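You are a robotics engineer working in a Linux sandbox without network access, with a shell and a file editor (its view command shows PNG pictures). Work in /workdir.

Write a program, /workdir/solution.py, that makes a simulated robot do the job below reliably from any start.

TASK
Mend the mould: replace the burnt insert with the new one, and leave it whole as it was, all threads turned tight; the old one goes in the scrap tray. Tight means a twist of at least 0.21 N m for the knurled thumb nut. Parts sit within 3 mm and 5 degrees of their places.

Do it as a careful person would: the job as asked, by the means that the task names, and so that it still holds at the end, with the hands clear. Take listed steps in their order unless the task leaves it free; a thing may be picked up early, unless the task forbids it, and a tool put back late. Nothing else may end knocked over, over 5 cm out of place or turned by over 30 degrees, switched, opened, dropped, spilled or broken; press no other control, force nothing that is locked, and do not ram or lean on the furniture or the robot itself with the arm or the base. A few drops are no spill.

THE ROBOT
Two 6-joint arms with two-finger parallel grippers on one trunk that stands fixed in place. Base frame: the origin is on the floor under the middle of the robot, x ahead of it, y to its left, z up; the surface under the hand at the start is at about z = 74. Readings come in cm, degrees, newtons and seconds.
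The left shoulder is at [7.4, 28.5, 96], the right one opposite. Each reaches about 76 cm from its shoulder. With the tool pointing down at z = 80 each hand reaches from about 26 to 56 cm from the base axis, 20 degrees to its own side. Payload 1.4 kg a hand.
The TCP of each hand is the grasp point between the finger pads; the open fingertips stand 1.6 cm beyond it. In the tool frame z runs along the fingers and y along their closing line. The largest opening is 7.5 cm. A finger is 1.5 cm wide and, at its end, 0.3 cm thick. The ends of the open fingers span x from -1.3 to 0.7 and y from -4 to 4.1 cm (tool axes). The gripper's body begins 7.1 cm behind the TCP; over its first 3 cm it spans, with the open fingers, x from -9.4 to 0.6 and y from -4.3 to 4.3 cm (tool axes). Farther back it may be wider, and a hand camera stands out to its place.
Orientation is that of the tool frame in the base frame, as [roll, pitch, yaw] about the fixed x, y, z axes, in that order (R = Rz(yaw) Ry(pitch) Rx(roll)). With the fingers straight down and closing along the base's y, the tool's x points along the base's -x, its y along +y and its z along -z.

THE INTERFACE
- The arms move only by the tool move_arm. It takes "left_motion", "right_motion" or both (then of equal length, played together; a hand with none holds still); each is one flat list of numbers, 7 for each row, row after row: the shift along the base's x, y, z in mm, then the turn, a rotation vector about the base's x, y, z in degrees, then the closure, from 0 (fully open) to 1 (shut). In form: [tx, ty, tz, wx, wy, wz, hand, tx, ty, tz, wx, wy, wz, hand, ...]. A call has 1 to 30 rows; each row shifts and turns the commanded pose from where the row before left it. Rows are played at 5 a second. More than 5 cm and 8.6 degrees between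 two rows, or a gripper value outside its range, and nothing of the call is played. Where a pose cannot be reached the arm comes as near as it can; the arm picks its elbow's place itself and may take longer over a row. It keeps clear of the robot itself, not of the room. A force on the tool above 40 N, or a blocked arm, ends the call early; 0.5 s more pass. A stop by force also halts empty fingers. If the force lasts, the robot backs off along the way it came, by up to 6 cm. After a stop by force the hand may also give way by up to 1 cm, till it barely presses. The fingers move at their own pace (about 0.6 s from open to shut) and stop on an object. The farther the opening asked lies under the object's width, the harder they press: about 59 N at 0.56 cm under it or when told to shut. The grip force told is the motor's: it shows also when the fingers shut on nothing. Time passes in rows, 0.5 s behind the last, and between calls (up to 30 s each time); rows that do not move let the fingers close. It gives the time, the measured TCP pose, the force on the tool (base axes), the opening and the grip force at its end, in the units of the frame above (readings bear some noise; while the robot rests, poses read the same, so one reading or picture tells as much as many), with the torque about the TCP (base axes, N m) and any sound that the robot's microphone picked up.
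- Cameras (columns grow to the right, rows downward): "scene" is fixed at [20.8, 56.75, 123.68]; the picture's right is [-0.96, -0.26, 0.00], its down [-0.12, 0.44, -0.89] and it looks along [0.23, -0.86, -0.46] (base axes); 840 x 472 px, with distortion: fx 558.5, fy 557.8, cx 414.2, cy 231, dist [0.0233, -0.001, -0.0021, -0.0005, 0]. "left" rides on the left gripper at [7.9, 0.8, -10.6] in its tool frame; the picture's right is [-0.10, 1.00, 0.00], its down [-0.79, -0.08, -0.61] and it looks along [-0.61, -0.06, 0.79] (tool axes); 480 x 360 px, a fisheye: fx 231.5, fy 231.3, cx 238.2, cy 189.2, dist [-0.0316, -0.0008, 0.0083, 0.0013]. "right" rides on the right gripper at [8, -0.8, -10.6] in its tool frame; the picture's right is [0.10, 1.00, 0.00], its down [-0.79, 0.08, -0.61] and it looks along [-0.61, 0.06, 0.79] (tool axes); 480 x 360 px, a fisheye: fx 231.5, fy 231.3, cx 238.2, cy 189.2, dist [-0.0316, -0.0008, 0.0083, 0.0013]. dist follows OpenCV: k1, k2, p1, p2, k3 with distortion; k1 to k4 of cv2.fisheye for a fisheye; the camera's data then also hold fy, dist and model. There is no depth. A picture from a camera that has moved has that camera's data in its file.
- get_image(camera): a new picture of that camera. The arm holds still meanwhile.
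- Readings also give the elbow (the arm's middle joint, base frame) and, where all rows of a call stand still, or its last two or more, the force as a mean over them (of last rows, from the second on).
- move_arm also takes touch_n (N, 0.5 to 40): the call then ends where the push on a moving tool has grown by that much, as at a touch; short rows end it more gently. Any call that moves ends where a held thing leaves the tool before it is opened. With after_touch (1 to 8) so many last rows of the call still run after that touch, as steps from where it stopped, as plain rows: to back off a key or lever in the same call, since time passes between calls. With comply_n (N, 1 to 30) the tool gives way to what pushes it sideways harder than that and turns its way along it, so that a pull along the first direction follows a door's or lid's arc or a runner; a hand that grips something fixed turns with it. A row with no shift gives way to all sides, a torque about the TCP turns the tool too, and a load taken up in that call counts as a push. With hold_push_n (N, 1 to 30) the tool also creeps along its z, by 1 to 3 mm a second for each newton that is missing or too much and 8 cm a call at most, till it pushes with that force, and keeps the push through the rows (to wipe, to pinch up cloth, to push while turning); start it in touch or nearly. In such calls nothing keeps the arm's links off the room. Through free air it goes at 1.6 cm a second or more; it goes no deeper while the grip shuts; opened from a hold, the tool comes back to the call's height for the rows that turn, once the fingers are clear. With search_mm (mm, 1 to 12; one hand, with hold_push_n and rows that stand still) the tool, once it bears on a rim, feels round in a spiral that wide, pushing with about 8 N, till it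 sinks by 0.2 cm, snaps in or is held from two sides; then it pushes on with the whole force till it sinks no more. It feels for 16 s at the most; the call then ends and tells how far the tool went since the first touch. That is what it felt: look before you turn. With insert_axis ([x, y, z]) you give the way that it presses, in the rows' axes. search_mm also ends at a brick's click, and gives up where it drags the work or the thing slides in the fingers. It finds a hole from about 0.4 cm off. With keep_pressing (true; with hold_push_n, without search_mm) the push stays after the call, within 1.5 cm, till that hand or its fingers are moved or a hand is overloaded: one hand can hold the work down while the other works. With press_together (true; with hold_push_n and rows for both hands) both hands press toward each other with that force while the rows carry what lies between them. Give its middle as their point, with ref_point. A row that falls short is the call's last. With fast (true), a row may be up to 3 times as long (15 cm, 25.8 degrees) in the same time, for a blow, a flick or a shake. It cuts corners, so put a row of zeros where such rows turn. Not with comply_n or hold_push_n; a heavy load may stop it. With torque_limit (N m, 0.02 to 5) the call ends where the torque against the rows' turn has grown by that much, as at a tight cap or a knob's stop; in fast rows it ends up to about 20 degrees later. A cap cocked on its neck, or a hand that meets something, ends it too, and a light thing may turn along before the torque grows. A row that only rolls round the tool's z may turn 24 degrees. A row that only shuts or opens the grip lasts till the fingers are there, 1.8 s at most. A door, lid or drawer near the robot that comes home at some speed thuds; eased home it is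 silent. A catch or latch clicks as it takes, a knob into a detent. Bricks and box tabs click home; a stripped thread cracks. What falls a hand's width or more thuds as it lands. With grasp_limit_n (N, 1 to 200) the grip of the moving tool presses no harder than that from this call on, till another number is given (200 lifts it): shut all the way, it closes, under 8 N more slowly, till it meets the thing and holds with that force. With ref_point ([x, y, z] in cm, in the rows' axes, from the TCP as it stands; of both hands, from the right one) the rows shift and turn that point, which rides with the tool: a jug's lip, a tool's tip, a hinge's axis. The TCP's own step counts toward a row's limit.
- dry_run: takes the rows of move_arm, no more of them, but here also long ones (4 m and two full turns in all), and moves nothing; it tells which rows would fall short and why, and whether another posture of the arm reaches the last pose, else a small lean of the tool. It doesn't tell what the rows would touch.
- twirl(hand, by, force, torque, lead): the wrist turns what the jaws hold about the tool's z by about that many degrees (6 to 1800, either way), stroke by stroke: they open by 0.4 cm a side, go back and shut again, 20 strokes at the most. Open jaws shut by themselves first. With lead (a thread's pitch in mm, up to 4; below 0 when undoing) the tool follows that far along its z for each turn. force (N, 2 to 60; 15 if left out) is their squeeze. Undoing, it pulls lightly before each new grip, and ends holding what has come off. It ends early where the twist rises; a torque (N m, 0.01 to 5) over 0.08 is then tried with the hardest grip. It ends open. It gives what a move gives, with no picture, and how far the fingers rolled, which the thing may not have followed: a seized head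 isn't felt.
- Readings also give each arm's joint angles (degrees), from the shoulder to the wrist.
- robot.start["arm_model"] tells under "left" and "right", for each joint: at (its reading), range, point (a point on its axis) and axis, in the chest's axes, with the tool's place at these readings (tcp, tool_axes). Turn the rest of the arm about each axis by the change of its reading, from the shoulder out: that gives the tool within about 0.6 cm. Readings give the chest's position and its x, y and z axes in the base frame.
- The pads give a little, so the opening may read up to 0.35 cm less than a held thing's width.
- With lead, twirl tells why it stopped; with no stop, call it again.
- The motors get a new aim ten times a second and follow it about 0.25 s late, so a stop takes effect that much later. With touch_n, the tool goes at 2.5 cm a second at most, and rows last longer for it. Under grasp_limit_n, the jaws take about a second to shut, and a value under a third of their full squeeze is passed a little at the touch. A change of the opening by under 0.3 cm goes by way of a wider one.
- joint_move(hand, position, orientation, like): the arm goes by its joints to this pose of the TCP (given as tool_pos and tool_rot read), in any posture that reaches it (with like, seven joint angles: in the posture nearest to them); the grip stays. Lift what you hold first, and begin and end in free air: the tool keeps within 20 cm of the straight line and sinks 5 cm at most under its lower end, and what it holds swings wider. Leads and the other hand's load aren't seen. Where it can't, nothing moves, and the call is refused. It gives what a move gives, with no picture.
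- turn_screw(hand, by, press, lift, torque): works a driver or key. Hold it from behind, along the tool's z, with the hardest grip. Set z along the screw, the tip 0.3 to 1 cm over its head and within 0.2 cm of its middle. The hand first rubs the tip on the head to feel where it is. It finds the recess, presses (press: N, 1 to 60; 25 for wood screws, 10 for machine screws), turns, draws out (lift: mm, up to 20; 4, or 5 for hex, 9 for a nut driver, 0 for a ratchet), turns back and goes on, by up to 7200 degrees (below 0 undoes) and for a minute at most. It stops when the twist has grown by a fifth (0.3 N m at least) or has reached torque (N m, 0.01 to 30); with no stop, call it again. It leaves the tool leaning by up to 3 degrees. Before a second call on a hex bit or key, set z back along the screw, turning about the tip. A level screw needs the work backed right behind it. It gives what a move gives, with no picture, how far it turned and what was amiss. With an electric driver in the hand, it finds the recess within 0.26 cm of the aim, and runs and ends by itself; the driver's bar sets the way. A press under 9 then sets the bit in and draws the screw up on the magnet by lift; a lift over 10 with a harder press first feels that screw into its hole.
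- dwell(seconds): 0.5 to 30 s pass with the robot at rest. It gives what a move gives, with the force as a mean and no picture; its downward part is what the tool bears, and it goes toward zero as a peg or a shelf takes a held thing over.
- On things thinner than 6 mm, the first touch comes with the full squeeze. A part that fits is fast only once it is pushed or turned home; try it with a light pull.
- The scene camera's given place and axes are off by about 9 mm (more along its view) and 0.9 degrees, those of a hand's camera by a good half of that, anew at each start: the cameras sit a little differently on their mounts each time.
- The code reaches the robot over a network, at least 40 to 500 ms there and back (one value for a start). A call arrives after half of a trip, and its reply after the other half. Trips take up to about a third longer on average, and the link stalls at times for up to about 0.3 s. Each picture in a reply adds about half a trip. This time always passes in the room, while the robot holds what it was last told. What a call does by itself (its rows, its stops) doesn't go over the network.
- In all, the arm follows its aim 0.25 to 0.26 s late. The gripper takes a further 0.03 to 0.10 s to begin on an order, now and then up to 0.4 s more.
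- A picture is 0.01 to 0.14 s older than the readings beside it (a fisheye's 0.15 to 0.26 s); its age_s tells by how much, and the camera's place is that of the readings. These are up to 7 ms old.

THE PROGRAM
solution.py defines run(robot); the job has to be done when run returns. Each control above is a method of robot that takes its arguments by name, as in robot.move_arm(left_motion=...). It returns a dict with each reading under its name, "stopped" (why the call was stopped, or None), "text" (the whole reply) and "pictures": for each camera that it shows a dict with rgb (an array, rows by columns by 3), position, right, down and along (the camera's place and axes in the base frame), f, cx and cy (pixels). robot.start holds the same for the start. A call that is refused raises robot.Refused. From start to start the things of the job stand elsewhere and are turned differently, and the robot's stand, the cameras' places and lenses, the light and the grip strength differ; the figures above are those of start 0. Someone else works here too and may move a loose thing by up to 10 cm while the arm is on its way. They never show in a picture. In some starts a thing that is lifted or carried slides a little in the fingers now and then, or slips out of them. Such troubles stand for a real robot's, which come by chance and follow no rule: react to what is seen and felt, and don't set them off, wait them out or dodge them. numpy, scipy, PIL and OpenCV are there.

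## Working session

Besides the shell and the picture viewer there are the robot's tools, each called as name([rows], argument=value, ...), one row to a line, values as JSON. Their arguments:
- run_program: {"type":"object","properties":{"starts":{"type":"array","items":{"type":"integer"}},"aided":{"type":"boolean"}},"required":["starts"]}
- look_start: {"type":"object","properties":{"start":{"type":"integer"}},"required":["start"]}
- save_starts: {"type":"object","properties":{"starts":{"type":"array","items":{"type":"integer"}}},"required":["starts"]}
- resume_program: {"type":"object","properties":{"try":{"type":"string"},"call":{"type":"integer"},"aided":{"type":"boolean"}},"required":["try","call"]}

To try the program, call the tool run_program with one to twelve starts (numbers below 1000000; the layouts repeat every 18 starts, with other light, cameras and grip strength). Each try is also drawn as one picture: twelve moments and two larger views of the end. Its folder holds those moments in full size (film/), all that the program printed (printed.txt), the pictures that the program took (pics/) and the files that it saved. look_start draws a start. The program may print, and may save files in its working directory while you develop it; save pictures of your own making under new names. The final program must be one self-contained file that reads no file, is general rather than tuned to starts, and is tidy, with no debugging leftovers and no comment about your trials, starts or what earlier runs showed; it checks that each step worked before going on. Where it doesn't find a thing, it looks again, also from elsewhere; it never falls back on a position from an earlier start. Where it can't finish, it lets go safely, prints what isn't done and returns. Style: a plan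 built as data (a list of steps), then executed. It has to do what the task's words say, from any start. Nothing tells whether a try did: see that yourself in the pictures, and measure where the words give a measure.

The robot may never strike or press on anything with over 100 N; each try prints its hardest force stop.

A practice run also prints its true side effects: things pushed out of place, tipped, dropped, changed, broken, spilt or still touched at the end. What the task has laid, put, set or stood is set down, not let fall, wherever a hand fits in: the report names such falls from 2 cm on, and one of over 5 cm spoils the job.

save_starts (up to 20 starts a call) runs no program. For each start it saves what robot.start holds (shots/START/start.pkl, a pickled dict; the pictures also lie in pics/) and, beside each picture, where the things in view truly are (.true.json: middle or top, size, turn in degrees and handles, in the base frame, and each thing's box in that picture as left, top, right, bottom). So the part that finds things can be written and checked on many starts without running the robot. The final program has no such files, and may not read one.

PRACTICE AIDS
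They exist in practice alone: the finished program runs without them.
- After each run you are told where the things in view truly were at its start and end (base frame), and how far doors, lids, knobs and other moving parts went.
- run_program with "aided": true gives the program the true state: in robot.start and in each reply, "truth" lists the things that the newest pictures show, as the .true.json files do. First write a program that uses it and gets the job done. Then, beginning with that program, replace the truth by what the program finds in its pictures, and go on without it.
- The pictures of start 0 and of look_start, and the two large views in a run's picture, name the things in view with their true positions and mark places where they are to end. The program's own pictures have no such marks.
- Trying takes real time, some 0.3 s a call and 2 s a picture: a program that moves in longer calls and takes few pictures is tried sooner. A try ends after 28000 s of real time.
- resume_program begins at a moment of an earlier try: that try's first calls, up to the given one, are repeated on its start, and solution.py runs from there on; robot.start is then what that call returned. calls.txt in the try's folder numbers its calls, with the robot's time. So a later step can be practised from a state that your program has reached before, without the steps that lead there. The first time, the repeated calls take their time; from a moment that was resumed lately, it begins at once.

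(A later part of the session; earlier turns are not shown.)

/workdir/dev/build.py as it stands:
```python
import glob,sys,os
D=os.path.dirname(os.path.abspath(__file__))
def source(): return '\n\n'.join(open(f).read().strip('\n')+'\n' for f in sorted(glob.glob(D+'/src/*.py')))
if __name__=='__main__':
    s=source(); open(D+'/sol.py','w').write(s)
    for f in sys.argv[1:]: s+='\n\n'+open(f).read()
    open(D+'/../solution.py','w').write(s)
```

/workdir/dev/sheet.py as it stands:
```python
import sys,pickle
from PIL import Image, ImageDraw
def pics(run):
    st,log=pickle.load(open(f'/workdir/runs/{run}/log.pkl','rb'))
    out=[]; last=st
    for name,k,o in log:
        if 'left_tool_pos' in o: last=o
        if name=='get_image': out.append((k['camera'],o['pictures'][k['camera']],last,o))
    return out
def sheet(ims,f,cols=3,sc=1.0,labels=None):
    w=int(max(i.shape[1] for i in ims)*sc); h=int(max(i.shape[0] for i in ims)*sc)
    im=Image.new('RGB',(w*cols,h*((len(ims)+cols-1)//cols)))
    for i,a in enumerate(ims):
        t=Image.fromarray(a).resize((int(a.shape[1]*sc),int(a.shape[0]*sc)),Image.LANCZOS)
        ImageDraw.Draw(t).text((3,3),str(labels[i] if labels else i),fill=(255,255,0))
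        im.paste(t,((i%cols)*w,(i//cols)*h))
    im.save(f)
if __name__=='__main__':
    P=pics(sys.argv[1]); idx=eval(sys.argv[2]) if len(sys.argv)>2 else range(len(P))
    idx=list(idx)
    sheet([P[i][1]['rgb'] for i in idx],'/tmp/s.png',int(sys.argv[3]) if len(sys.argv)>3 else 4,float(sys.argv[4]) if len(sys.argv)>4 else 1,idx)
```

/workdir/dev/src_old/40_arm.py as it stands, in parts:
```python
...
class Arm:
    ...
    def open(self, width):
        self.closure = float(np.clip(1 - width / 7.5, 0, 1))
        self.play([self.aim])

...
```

```bash
cd /workdir/runs; sed -n 1,30p 009_start0/trace.txt | cut -c1-210
```

```text
   0.0 c0 STEP 0 find the mould, the new insert and the tray
   9.1 c7 calibrate -> True [  7.42  -0.92 -10.32]
  14.7 c13 calibrate -> True [  7.85   0.33 -10.44]
  20.4 c17 locate -> True  scrap tray:0.71/51 [scrap tray true [39.9, 7.4, 75.5] yaw -72.0 tilt 0 est-true [-0.08  0.08 -0.16] lean 0.3]
  20.4 c17 locate -> False  new insert:0.00/0 
  20.4 c17 look r [45.97 -9.93 96.33] yaw 20 tilt 7 0.93/577 [ 0.   -0.    0.13 -1.91 -0.81 -0.01]  2.7s
  25.1 c19 locate -> True  new insert:0.93/67 new insert:0.00/0 [new insert true [39.8, -40.1, 76.0] yaw 35.0 tilt 0 est-true [-0.02  0.02 -0.01] lean 0.1]
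  25.1 c19 look r [34.25 -7.98 95.87] yaw 15 tilt -5 0.94/466 [ 0.2   0.02 -0.1  -0.21 -0.34  0.08]  0.5s
  28.3 c21 look r [ 28.24 -29.54  95.69] yaw 0 tilt -12 0.94/265 [ 0.11  0.29 -0.18  0.61 -0.23  0.22]  0.1s
  30.9 c23 look r [ 41.82 -43.79  96.18] yaw 0 tilt 0 0.95/556 [-0.21  0.08 -0.05  0.19  0.25  0.07]  0.2s
  33.4 c25 look r [ 51.71 -27.92  96.26] yaw -0 tilt 15 0.86/536 [-0.21 -0.04  0.17 -0.03  0.18 -0.15]  0.2s
  40.2 c29 look l [46.   10.01 96.78] yaw -19 tilt 9 0.93/555 [-0.26 -0.06  0.2   0.72 -2.28  0.81]  0.2s
  42.3 c31 look l [34.65  7.88 95.71] yaw -15 tilt -5 0.90/284 [ 0.29 -0.15 -0.11 -0.07 -0.31 -0.05]  0.1s
  45.2 c33 look l [28.55 30.44 95.81] yaw 0 tilt -11 0.93/494 [ 0.55  0.34  0.02 -0.03 -0.47 -0.21]  0.2s
  47.9 c35 look l [41.64 44.29 95.85] yaw 0 tilt -0 0.93/201 [-0.15  0.09 -0.05 -0.02  0.11 -0.07]  0.2s
  50.6 c37 look l [51.72 27.93 96.09] yaw -0 tilt 15 0.95/247 [-0.12  0.06  0.02 -0.18  0.18 -0.01]  0.2s
  50.6 c37 STEP 1 take off the right nut
  50.6 c37 swing_for -> right tilt 10 -100..100
  58.9 c41 look r [ 47.3  -29.96  85.65] yaw 100 tilt 10 0.85/326 [-0.19 -0.05  0.12 -0.36  0.16 -0.01]  0.1s
  63.0 c43 look r [ 47.08 -29.26  85.59] yaw 1 tilt 10 0.95/498 [-0.22  0.15  0.01  0.01  0.14  0.08]  0.1s
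  67.0 c45 look r [ 47.43 -29.14  85.59] yaw -99 tilt 10 0.89/237 [-0.19  0.12  0.03  0.36 -0.14  0.05]  0.1s
  67.0 c46 look r [ 47.43 -29.14  85.6 ] yaw -99 tilt 10 0.88/236 [-0.    0.    0.01  0.03 -0.    0.02]  0.2s
  67.0 c46 measure_rise -> None  right nut:0.00/0 [right nut true [47.5, -29.8, 80.1] yaw -90.0 tilt 0 est-true [0.   0.   0.03] lean 0.0]
  67.0 c46 TROUBLE the right nut is not on its stud
  67.0 c46 recover 
  74.9 c50 locate -> False  right nut:0.00/0 right nut:0.00/0 
  74.9 c50 look r [ 46.18 -10.18  96.31] yaw 19 tilt 6 0.93/509 [ 0.03 -0.05  0.02 -0.08  0.06 -0.15]  0.2s
  77.0 c52 locate -> False  right nut:0.00/0 right nut:0.00/0 
  77.0 c52 look r [34.21 -8.36 95.93] yaw 15 tilt -5 0.92/402 [ 0.09 -0.03 -0.09  0.22 -0.09 -0.03]  0.3s
  80.1 c54 look r [ 28.35 -29.6   96.02] yaw -0 tilt -12 0.91/202 [ 0.    0.02  0.03 -0.08  0.04 -0.09]  0.2s
```

```bash
cd /workdir/dev; cat > /tmp/b.py <<'E'
import pickle,sys
sys.path.insert(0,'/workdir/dev')
from sheet import sheet
st,log=pickle.load(open('/workdir/runs/009_start0/log.pkl','rb'))
ims=[list(log[i-1][2]['pictures'].values())[0]['rgb'] for i in (41,43,46,71,92,132)]
sheet(ims,'/tmp/s.png',3,1.2,[41,43,46,71,92,132])
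E
python3 /tmp/b.py; ls -la /workdir/runs/009_start0 | head -20; nproc; free -g
```

```text
total 56352
drwxr-xr-x  4 agent agent     4096 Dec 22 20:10 .
drwxr-xr-x 22 agent agent     4096 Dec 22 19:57 ..
-rw-r--r--  1 agent agent     5755 Jan  1  1970 calls.txt
drwxr-xr-x  2 agent agent     4096 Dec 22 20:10 film
-rw-r--r--  1 agent agent  1332350 Jan  1  1970 film.png
-rw-r--r--  1 agent agent 53093930 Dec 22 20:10 log.pkl
drwxr-xr-x  2 agent agent    12288 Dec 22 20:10 pics
-rw-r--r--  1 agent agent     1121 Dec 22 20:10 printed.txt
-rw-r--r--  1 agent agent    80274 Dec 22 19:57 solution.py
-rw-r--r--  1 agent agent  3089640 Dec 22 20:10 states.pkl
-rw-r--r--  1 agent agent    28243 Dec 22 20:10 trace.txt
-rw-r--r--  1 agent agent    27750 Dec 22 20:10 views.pkl
2
               total        used        free      shared  buff/cache   available
Mem:               3           0           3           0           0           3
Swap:              0           0           0
```

View /tmp/s.png

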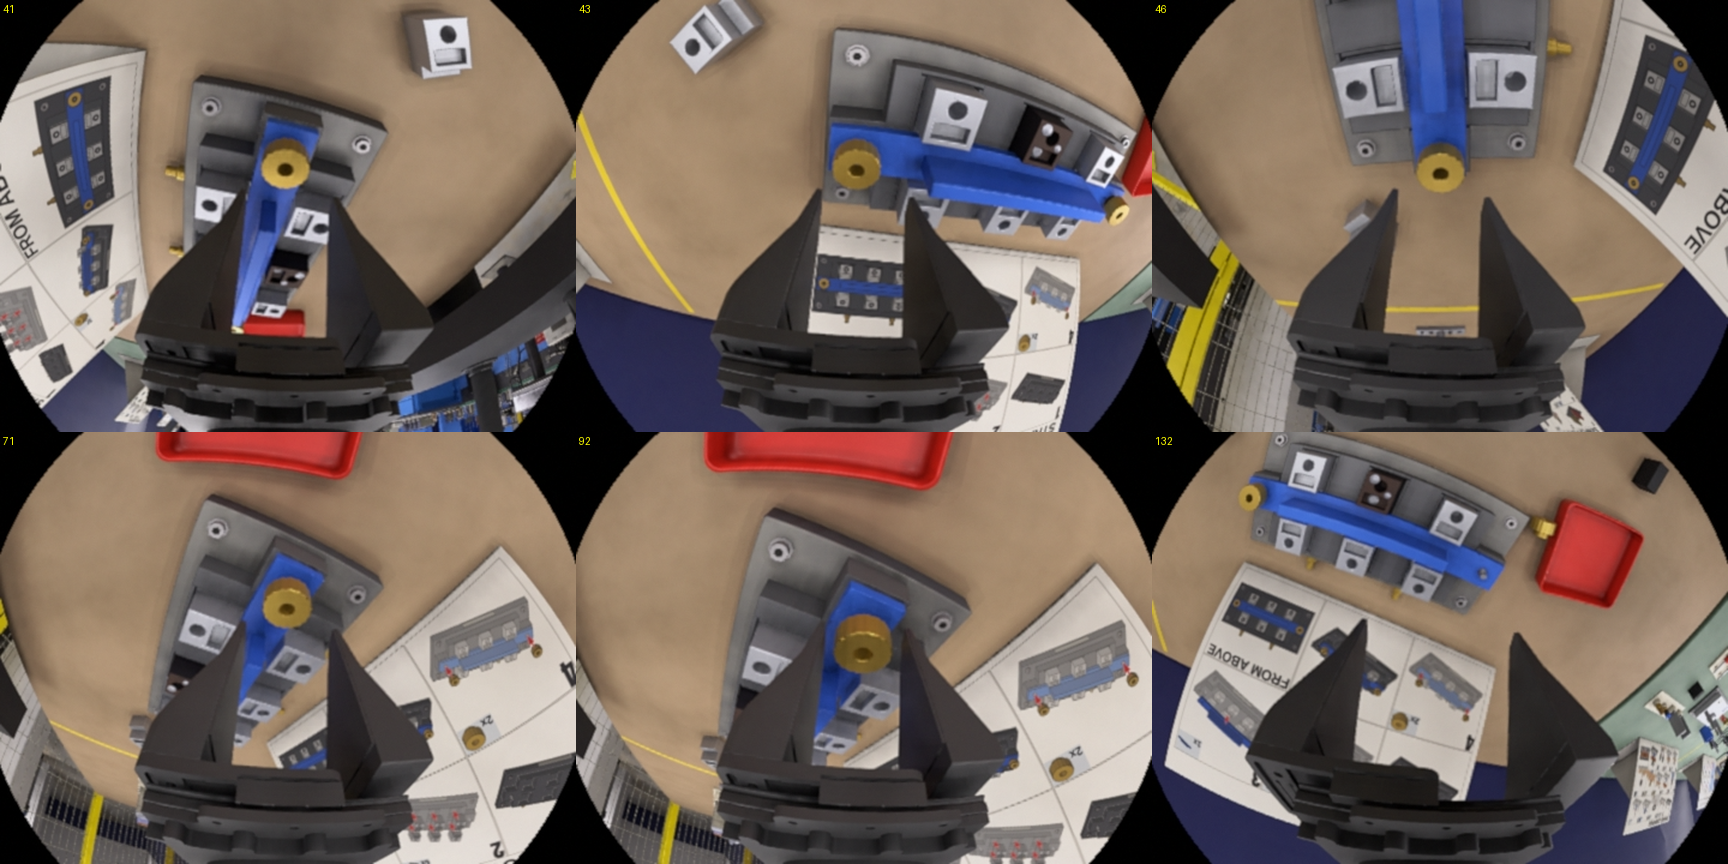

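```bash
cd /workdir/runs/009_start0; ls pics | head -8; ls pics | wc -l; head -c 600 pics/$(ls pics | grep json | sed -n 5p); echo; head -20 calls.txt; cat printed.txt | head -20; df -h /workdir | tail -1; cd /workdir/dev; cat t2.py t3.py
```

```text
000_left.json
000_left.png
000_right.json
000_right.png
000_scene.json
000_scene.png
006_right.json
006_right.png
198
{"position": [21.87, -34.5, 104.39], "right": [-0.0908, 0.9954, 0.0298], "down": [0.9197, 0.0724, 0.3859], "along": [0.382, 0.0624, -0.922], "f": 231.5, "cx": 238.2, "cy": 189.2, "fy": 231.3, "dist": [-0.0316, -0.0008, 0.0083, 0.0013], "model": "fisheye", "age_s": 0.206}
1 3.3 s move_arm
2 4.9 s move_arm
3 6.5 s move_arm
4 7.9 s move_arm
5 8.0 s get_image
6 9.1 s move_arm
7 9.1 s get_image
8 10.8 s move_arm
9 12.4 s move_arm
10 13.4 s move_arm
11 13.5 s get_image
12 14.7 s move_arm
13 14.8 s get_image
14 16.6 s move_arm
15 17.4 s move_arm
16 20.4 s move_arm
17 20.5 s get_image
18 25.1 s move_arm
19 25.1 s get_image
20 28.3 s move_arm
Trying to take off the right nut: the right nut is not on its stud.
Trying to take off the left nut: the fingers did not close on the left nut.
Trying to take off the left nut: the left nut is not on its stud.
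Trying to lift off the clamp bar: the clamp bar does not come up.
While getting clear: the right arm stopped in row 7 (right hand): the force on the tool passed its limit at 45 N (the readings are from after the stop); the commanded pose is now the measured one.
While getting clear: the right arm stopped in row 7 (right hand): the force on the tool passed its limit at 40 N (the readings are from after the stop); the commanded pose is now the measured one.
While getting clear: the clamp bar slipped out of the fingers.
Trying to lift off the clamp bar: the clamp bar is nowhere to be seen.
Trying to lift off the clamp bar: the clamp bar is nowhere to be seen.
Trying to lift off the clamp bar: the clamp bar is nowhere to be seen.
Trying to lift off the clamp bar: the clamp bar is nowhere to be seen.
Trying to lift off the clamp bar: the clamp bar is nowhere to be seen.
FAILED at lift off the clamp bar
/dev/vda        252G  1.9G   80G   3% /
import build,pickle,sys,time; exec(build.source())
from sheet import pics,sheet
np.set_printoptions(precision=2,suppress=True,linewidth=200)
class R:
    Refused=RuntimeError
ims=[]
for run in eval(sys.argv[1]):
    st,log=pickle.load(open(f'/workdir/runs/003_start{run}/log.pkl','rb')); P=pics(f'003_start{run}')
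    r=R(); r.start=st; m=Mender(r); sc=m.scene
    for arm in m.arms:
        mine=[p for p in P if p[0]==arm.side]; shots=[]
        for cam,pic,last,o in (mine[0],mine[2]):
            m.link.reply=last; v=View(pic); v.eye=inverse(arm.reading)@v.eye; shots.append((v,arm.width))
        arm.mount=find_camera_mount(arm.side,shots).pose
        out=[]
        for cam,pic,last,o in mine[4:]+mine[:1]:
            m.link.reply=last; m.link.view=lambda c:View(pic); t=time.time(); T=arm.tool
            v=m.look(arm); out.append(f"{'+' if v.sure else '-'}{norm(gap(T,arm.tool)[:3]):.1f}/{norm(gap(T,arm.tool)[3:]):.1f}({time.time()-t:.1f}s)")
        print(run,arm.side,*out)
    tr={}
    for o in [st]+[x[2] for x in log]:
        for t in o.get('truth',[]):
            if t['name'] in('clamp bar','scrap tray','burnt insert') or t['name']=='insert' and t['centre'][2]<77: tr[t['name']]=t
    off=sc.mould.pose[:3,3]-tr['clamp bar']['centre']; off[2]=0
    print('  off',off,round(heading(sc.mould.pose),1),end=' ')
    for th,n in((sc.burnt,'burnt insert'),(sc.spare,'insert'),(sc.tray,'scrap tray')):
        print(th.name,None if th.pose is None else (apply(th.pose,th.shape.middle)-off-tr[n]['centre'],round(wrap(heading(th.pose)-tr[n]['yaw']-90))),end=' ')
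    print()
    H=sc.heights([],0).tops; ims.append(cv2.applyColorMap(np.clip((H-74)*18,0,255).astype(np.uint8),cv2.COLORMAP_TURBO)[::-1,::-1,::-1].copy())
sheet(ims,'/tmp/s.png',3,1)
import build,pickle,sys,time,json,glob; exec(build.source())
np.set_printoptions(precision=1,suppress=True,linewidth=200)
class R: Refused=RuntimeError
def pz(T): return f"({T[0,3]:.0f},{T[1,3]:.0f}) y{heading(T):.0f} t{-np.degrees(np.arcsin(T[2,0])):.0f}"
for s in eval(sys.argv[1]):
    st=pickle.load(open(f'/workdir/shots/{s}/start.pkl','rb')); r=R(); r.start=st; m=Mender(r); sc=m.scene; T={}
    for f in glob.glob(f'/workdir/shots/{s}/**/*.true.json',recursive=True):
        d=json.load(open(f)); d=d if isinstance(d,list) else d['things']
        for t in d:
            if t['name']!='insert' or t['centre'][2]<77: T[t['name']]=t
    if 'insert' not in T or 'scrap tray' not in T: print(s,'incomplete'); continue
    P=lambda t:shift(*t['centre'][:2],74)@spin(t['yaw']+90)
    sc.set_mould(P(T['clamp bar'])); sc.burnt.home=sc.spare.home=sc.inserts.pop(1).home; sc.put_home(sc.burnt)
    sc.spare.pose=P(T['insert']); sc.tray.pose=P(T['scrap tray']); F=Heights.FLOOR; my=sc.mould.pose[1,3]
    sc.bare=(F[...,0]>17)&(F[...,0]<sc.mould.pose[0,3]+(20 if s in(15,3,10,17) else 14))&(F[...,1]>my-42)&(F[...,1]<47)|(F[...,0]>17)&(F[...,0]<72)&(F[...,1]>my+18)&(F[...,1]<47); sc.bare&=norm(F[...,:2]-(25.5,my+25))>2.3
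    t=time.time(); out=[]
    for nut in sc.nuts:
        w=m.swing_for(nut); out.append(f"{w.arm.side[0]} t{180-lean(w.grip):.0f} {w.high-w.low:.0f}")
        nut.pose=m.on_stud(nut,w.high,0); w.arm.load,w.arm.hold=nut,inverse(w.grip); fr,c=m.parking(nut,nut.pose,w.high+span(90,15)); c=c+m.effort(w.arm,nut,fr,w.grip[None])[:,0]; nut.pose=fr[c.argmin()]; nut.fitted=False; out[-1]+=pz(nut.pose@w.grip)
    def bring(th,*a):
        for _ in range(3):
            try: leg,d=m.route(th,*a)
            except Trouble as e: out.append('XXX '+str(e)); return
            out.append(f"{th.name[:5]} {leg.arm.side[0]} {leg.cost:.0f} {pz(leg.source@leg.grip)}>{pz(leg.goal@leg.grip)}"); th.pose=leg.goal
            if d: break
    fr,c=m.parking(sc.bar,sc.bar.pose,span(60,15)); bring(sc.bar,fr,c+.05*abs(heading(fr)))
    x,y,yaw=grid(span(1,1),span(1,1),np.arange(0,360,15)).T; bring(sc.burnt,sc.tray.pose@shift(x,y,.4)@spin(yaw),1.5*np.hypot(x,y))
    bring(sc.spare,sc.mould.pose@sc.spare.home)
    print(s,' | '.join(out),f"{time.time()-t:.0f}s")
```

```bash
cd /workdir/runs; sed -n 84,104p 009_start7/trace.txt | cut -c1-190; echo; sed -n 118,133p 009_start3/trace.txt | cut -c1-230
```

```text
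 251.9 c122 play -> lag [ 1.03 -1.13 -0.15 -0.35 -0.24 -0.74] yaw -84 z 81.67 F [-0.1  0.  -0.4] T 0.00 w 3.95
 251.9 c123 look l [47.81 11.85 81.7 ] yaw -84 tilt 10 0.72/217 [-0.02  0.01 -0.03 -0.09 -0.03 -0.06]  0.1s
 251.9 c123 measure_rise -> [ 0.02 -0.05  0.39  1.12  0.11 -0.  ]  left nut:0.85/52 [left nut true [47.5, 10.8, 80.7] yaw -68.0 tilt 0 est-true [ 0.    0.   -0.16] lean 0.0]
 253.8 c124 clasp -> w 2.73 50.7N [left nut true [47.5, 10.8, 80.7] yaw -68.0 tilt 0 est-true [ 0.    0.   -0.19] lean 0.0]
 258.3 c125 play -> lag [ 0.8  -0.42  0.95  0.14  0.49 -0.04] yaw 80 z 81.66 F [ 1.4 -1.2 -5. ] T 0.11 w 2.73
 262.6 c126 play -> lag [ 1.09 -1.11 -0.14 -0.37 -0.13 -0.6 ] yaw -84 z 81.71 F [ 0.4 -0.3  0.2] T -0.00 w 3.93
 263.7 c127 clasp -> w 2.81 50.3N [left nut true [47.5, 10.8, 80.7] yaw 96.0 tilt 0 est-true [ 0.    0.   -0.13] lean 0.0]
 268.2 c128 play -> lag [ 0.79 -0.42  0.93  0.24  0.48 -0.04] yaw 80 z 81.74 F [ 1.6 -0.8 -6.6] T 0.18 w 2.82
 272.7 c129 play -> lag [ 1.05 -1.09 -0.17 -0.29 -0.02 -0.81] yaw -84 z 81.80 F [-1.2  0.2 -0.7] T -0.01 w 3.9
 274.3 c130 clasp -> w 2.74 50.5N [left nut true [47.5, 10.8, 80.8] yaw -101.0 tilt 0 est-true [ 0.    0.   -0.18] lean 0.0]
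 278.8 c131 play -> lag [ 0.78 -0.46  0.92  0.11  0.19 -0.29] yaw 80 z 81.81 F [ 1.4 -1.1 -4.4] T 0.02 w 2.72
 283.2 c132 play -> lag [ 1.01 -1.15 -0.17 -0.39 -0.03 -0.91] yaw -84 z 81.86 F [ 0.3 -0.3 -0.4] T -0.03 w 3.95
 283.2 c133 look l [47.86 11.84 81.87] yaw -84 tilt 10 0.75/236 [ 0.01 -0.02 -0.02 -0.13 -0.08 -0.01]  0.1s
 283.2 c133 measure_rise -> [ 0.01 -0.06  0.56 -1.19 -0.69  0.  ]  left nut:0.85/52 [left nut true [47.5, 10.8, 80.8] yaw 65.0 tilt 0 est-true [ 0.    0.   -0.12] lean 0.0]
 284.7 c134 clasp -> w 2.81 50.5N [left nut true [47.5, 10.8, 80.8] yaw 65.0 tilt 0 est-true [ 0.    0.   -0.12] lean 0.0]
 289.4 c135 play -> lag [ 0.76 -0.42  0.77  0.25  0.47  0.16] yaw 80 z 82.02 F [ 4.1 -3.  -4.8] T 0.11 w 2.81
 293.9 c136 play -> lag [ 1.01 -1.04 -0.21 -0.25 -0.05 -0.79] yaw -84 z 81.97 F [-1.  -0.3 -0.1] T 0.01 w 3.91
 295.5 c137 clasp -> w 2.79 50.1N [left nut true [47.5, 10.8, 80.9] yaw -131.0 tilt 0 est-true [ 0.    0.   -0.16] lean 0.0]
 299.9 c138 play -> lag [ 1.28 -0.66  0.28 -0.19 -0.87 -0.31] yaw 80 z 82.56 F [ 1.7 -2.6 -1.5] T -0.01 w 2.78
 304.4 c139 play -> lag [ 1.07 -0.96 -0.24 -0.21 -0.24 -0.67] yaw -84 z 82.06 F [-3.2  2.3 -0.2] T -0.03 w 3.85
 305.7 c140 TROUBLE the fingers did not close on the left nut

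 315.5 c141 play -> lag [ 0.12  0.45  0.29 -0.15 -0.47  0.28] yaw -31 z 81.39 F [-0.9 -0.3 -0.1] T -0.01 w 3.87
 316.7 c142 clasp -> w 2.77 48.4N [left nut true [52.5, -4.2, 80.8] yaw 140.0 tilt 0 est-true [-0.    0.    0.02] lean 0.0]
 320.7 c143 play -> lag [-0.08  0.07  1.46  0.16 -0.24 -0.21] yaw 89 z 81.43 F [-1.4 -0.1 -5. ] T -0.06 w 2.74
 324.8 c144 play -> lag [-0.05  0.47  0.09 -0.48 -0.16  0.34] yaw -31 z 81.63 F [-1.2 -0.7  0.1] T 0.02 w 3.92
 324.8 c145 locate -> False  right nut:0.00/0 
 324.8 c145 look r [52.46 -4.73 81.72] yaw -32 tilt 30 0.84/299 [ 0.05 -0.17 -0.02 -0.02  0.04 -0.13]  0.1s
 324.8 c145 measure_rise -> [ 0.01  0.01  0.75  0.32  0.96 -0.  ]  left nut:0.93/52 [left nut true [52.5, -4.2, 80.9] yaw -102.0 tilt 0 est-true [-0.    0.   -0.04] lean 0.0]
 327.0 c146 clasp -> w 2.76 59.2N [left nut true [52.5, -4.2, 80.9] yaw -102.0 tilt 0 est-true [-0.    0.   -0.03] lean 0.0]
 331.0 c147 play -> lag [ 0.23  0.51  0.5   0.54 -0.78  0.41] yaw 89 z 82.44 F [-0.4 -1.2 -1.2] T 0.01 w 2.71
 333.6 c149 look r [52.69 -5.26 84.26] yaw 89 tilt 29 0.82/164 [-0.1   0.05 -0.06  0.07  0.21  0.24] hold True [ 0.33  0.04 -0.41  0.35  1.32 -0.21] [left nut true [52.5, -4.9, 83.4] yaw 17.0 tilt 2 est-true [-0.02  0.05 -0.02] le
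 333.6 c149 set_down left nut [48.  4. 74.] yaw 74 tilt -0
 336.8 c151   look r [48.08  3.65 80.51] yaw 74 tilt 31 None [0. 0. 0. 0. 0. 0.] hold True [ 0.04  0.   -0.04 -0.06  0.05  0.03] [left nut true [47.9, 3.9, 79.6] yaw 2.0 tilt 0 est-true [-0.02  0.14  0.05] lean 0.1]  0.1s
 342.3 c154   lower -> (0.1, 3) 0.09 off [ 0.25 -0.06  0.09  0.07 -0.19  0.22] F [-0.9 -0.7  2.5]
 344.5 c156   look r [48.22  3.69 78.47] yaw 74 tilt 31 None [0. 0. 0. 0. 0. 0.]  0.1s
 344.5 c156   locate -> True  left nut:0.98/61 [left nut true [48.1, 4.1, 75.0] yaw 2.0 tilt 0 est-true [0.03 0.23 0.13] lean 0.1]
 344.5 c156 STEP 3 lift off the clamp bar
```

```bash
cd /workdir/runs; grep -n "settle\|out of reach\|swing_for\|approach ->" 009_start7/trace.txt 009_start3/trace.txt | cut -c1-220 | head -30
```

```text
009_start7/trace.txt:12:  46.0 c30   !! ['left hand out of reach, approached as far as the arm can: row 4 (row 4: joint 4 at its end (1 is at the shoulder); short by 1.8 cm and 3.0 degrees)']
009_start7/trace.txt:13:  47.1 c31   !! ['left hand out of reach, approached as far as the arm can: row 2 (row 2: joint 4 at its end (1 is at the shoulder); short by 0.6 cm and 1.0 degrees)']
009_start7/trace.txt:19:  57.3 c39 swing_for -> right tilt 10 -77..123
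009_start7/trace.txt:32: 101.3 c63   !! ['left hand out of reach, approached as far as the arm can: row 11 (row 11: joint 4 at its end (1 is at the shoulder); short by 1.7 cm and 1.0 degrees)']
009_start7/trace.txt:33: 102.1 c64   !! ['left hand out of reach, approached as far as the arm can: row 1 (row 1: joint 4 at its end (1 is at the shoulder); short by 0.6 cm and 1.0 degrees)']
009_start7/trace.txt:37: 102.1 c65 swing_for -> left tilt 10 -82..83
009_start7/trace.txt:45: 127.4 c79   settle -> miss [ 0.29 -0.49  0.03  0.01 -0.1   0.03] lead [ 0.7  -0.7  -0.14  0.17 -0.08 -0.67]
009_start7/trace.txt:47: 136.4 c83   settle -> miss [ 0.22 -0.34 -0.06  0.12  0.01 -0.  ] lead [ 0.7  -0.7  -0.32  0.38  0.01 -0.69]
009_start7/trace.txt:49: 145.5 c87   settle -> miss [ 0.3  -0.34  0.03 -0.16 -0.02 -0.31] lead [ 0.7  -0.7  -0.31  0.28 -0.12 -0.83]
009_start7/trace.txt:51: 154.5 c91   settle -> miss [ 0.32 -0.31  0.04 -0.03 -0.09  0.14] lead [ 0.7  -0.7  -0.18  0.19 -0.18 -0.69]
009_start7/trace.txt:53: 158.8 c93 approach -> miss [ 0.33 -0.4  -0.08 -0.09  0.09 -0.04]
009_start7/trace.txt:106: 307.8 c141 swing_for -> left tilt 10 -82..83
009_start7/trace.txt:120: 355.3 c165   !! ['left hand out of reach, approached as far as the arm can: row 11 (row 11: joint 4 at its end (1 is at the shoulder); short by 2.0 cm and 1.0 degrees)']
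009_start7/trace.txt:121: 356.3 c166   !! ['left hand out of reach, approached as far as the arm can: row 2 (row 2: joint 4 at its end (1 is at the shoulder); short by 1.2 cm and 1.0 degrees)']
009_start7/trace.txt:128: 370.1 c173   settle -> miss [ 0.06  0.02 -0.09  0.04  0.31 -0.2 ] lead [ 0.05  0.02 -0.07  0.04  0.25 -0.16]
009_start7/trace.txt:130: 374.4 c175 approach -> miss [-0.01 -0.02 -0.    0.2  -0.08  0.09]
009_start7/trace.txt:164: 408.1 c189   settle -> miss [-0.03  0.02 -0.16  0.05  0.22  0.19] lead [ 0.43 -0.13 -0.13 -0.07 -0.31 -0.11]
009_start7/trace.txt:169: 413.5 c191 approach -> miss [ 0.1  -0.09 -0.02 -0.16 -0.04 -0.06]
009_start3/trace.txt:17:  59.1 c37 swing_for -> right tilt 10 -100..100
009_start3/trace.txt:25:  86.6 c49   !! ['right hand out of reach, approached as far as the arm can: row 17 (row 17: joint 4 at its end (1 is at the shoulder); short by 1.4 cm and 7.0 degrees)']
009_start3/trace.txt:26:  87.6 c50   !! ['right hand out of reach, approached as far as the arm can: row 1 (row 1: joint 4 at its end (1 is at the shoulder); short by 0.6 cm and 3.0 degrees)']
009_start3/trace.txt:34: 108.7 c63   !! ['left hand out of reach, approached as far as the arm can: row 11 (row 11: joint 4 at its end (1 is at the shoulder); short by 1.9 cm and 1.0 degrees)']
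009_start3/trace.txt:38: 108.7 c64 swing_for -> right tilt 30 -31..89
009_start3/trace.txt:50: 138.7 c79   settle -> miss [-0.1  -0.15 -0.35 -0.39  0.26 -0.15] lead [ 0.16  0.11 -0.09 -0.62 -0.21  0.2 ]
009_start3/trace.txt:52: 148.3 c83   settle -> miss [-0.01  0.04 -0.02  0.14 -0.07  0.01] lead [ 0.16  0.15 -0.09 -0.35 -0.35  0.34]
009_start3/trace.txt:54: 153.0 c85 approach -> miss [ 0.02  0.    0.02  0.23 -0.08 -0.18]
009_start3/trace.txt:137: 353.7 c160   settle -> miss [-0.1  -0.    0.17  0.16 -0.24 -0.2 ] lead [ 0.09  0.15  0.04 -0.22 -0.54  0.18]
009_start3/trace.txt:139: 358.3 c162 approach -> miss [-0.14  0.13 -0.01  0.11  0.54  0.3 ]
009_start3/trace.txt:162: 398.0 c173   settle -> miss [-0.11 -0.12 -0.13 -0.21  0.06 -0.09] lead [ 0.35 -0.01 -0.17 -0.79 -0.46 -0.04]
009_start3/trace.txt:166: 403.4 c175 approach -> miss [ 0.05  0.   -0.02 -0.21 -0.02  0.14]
```

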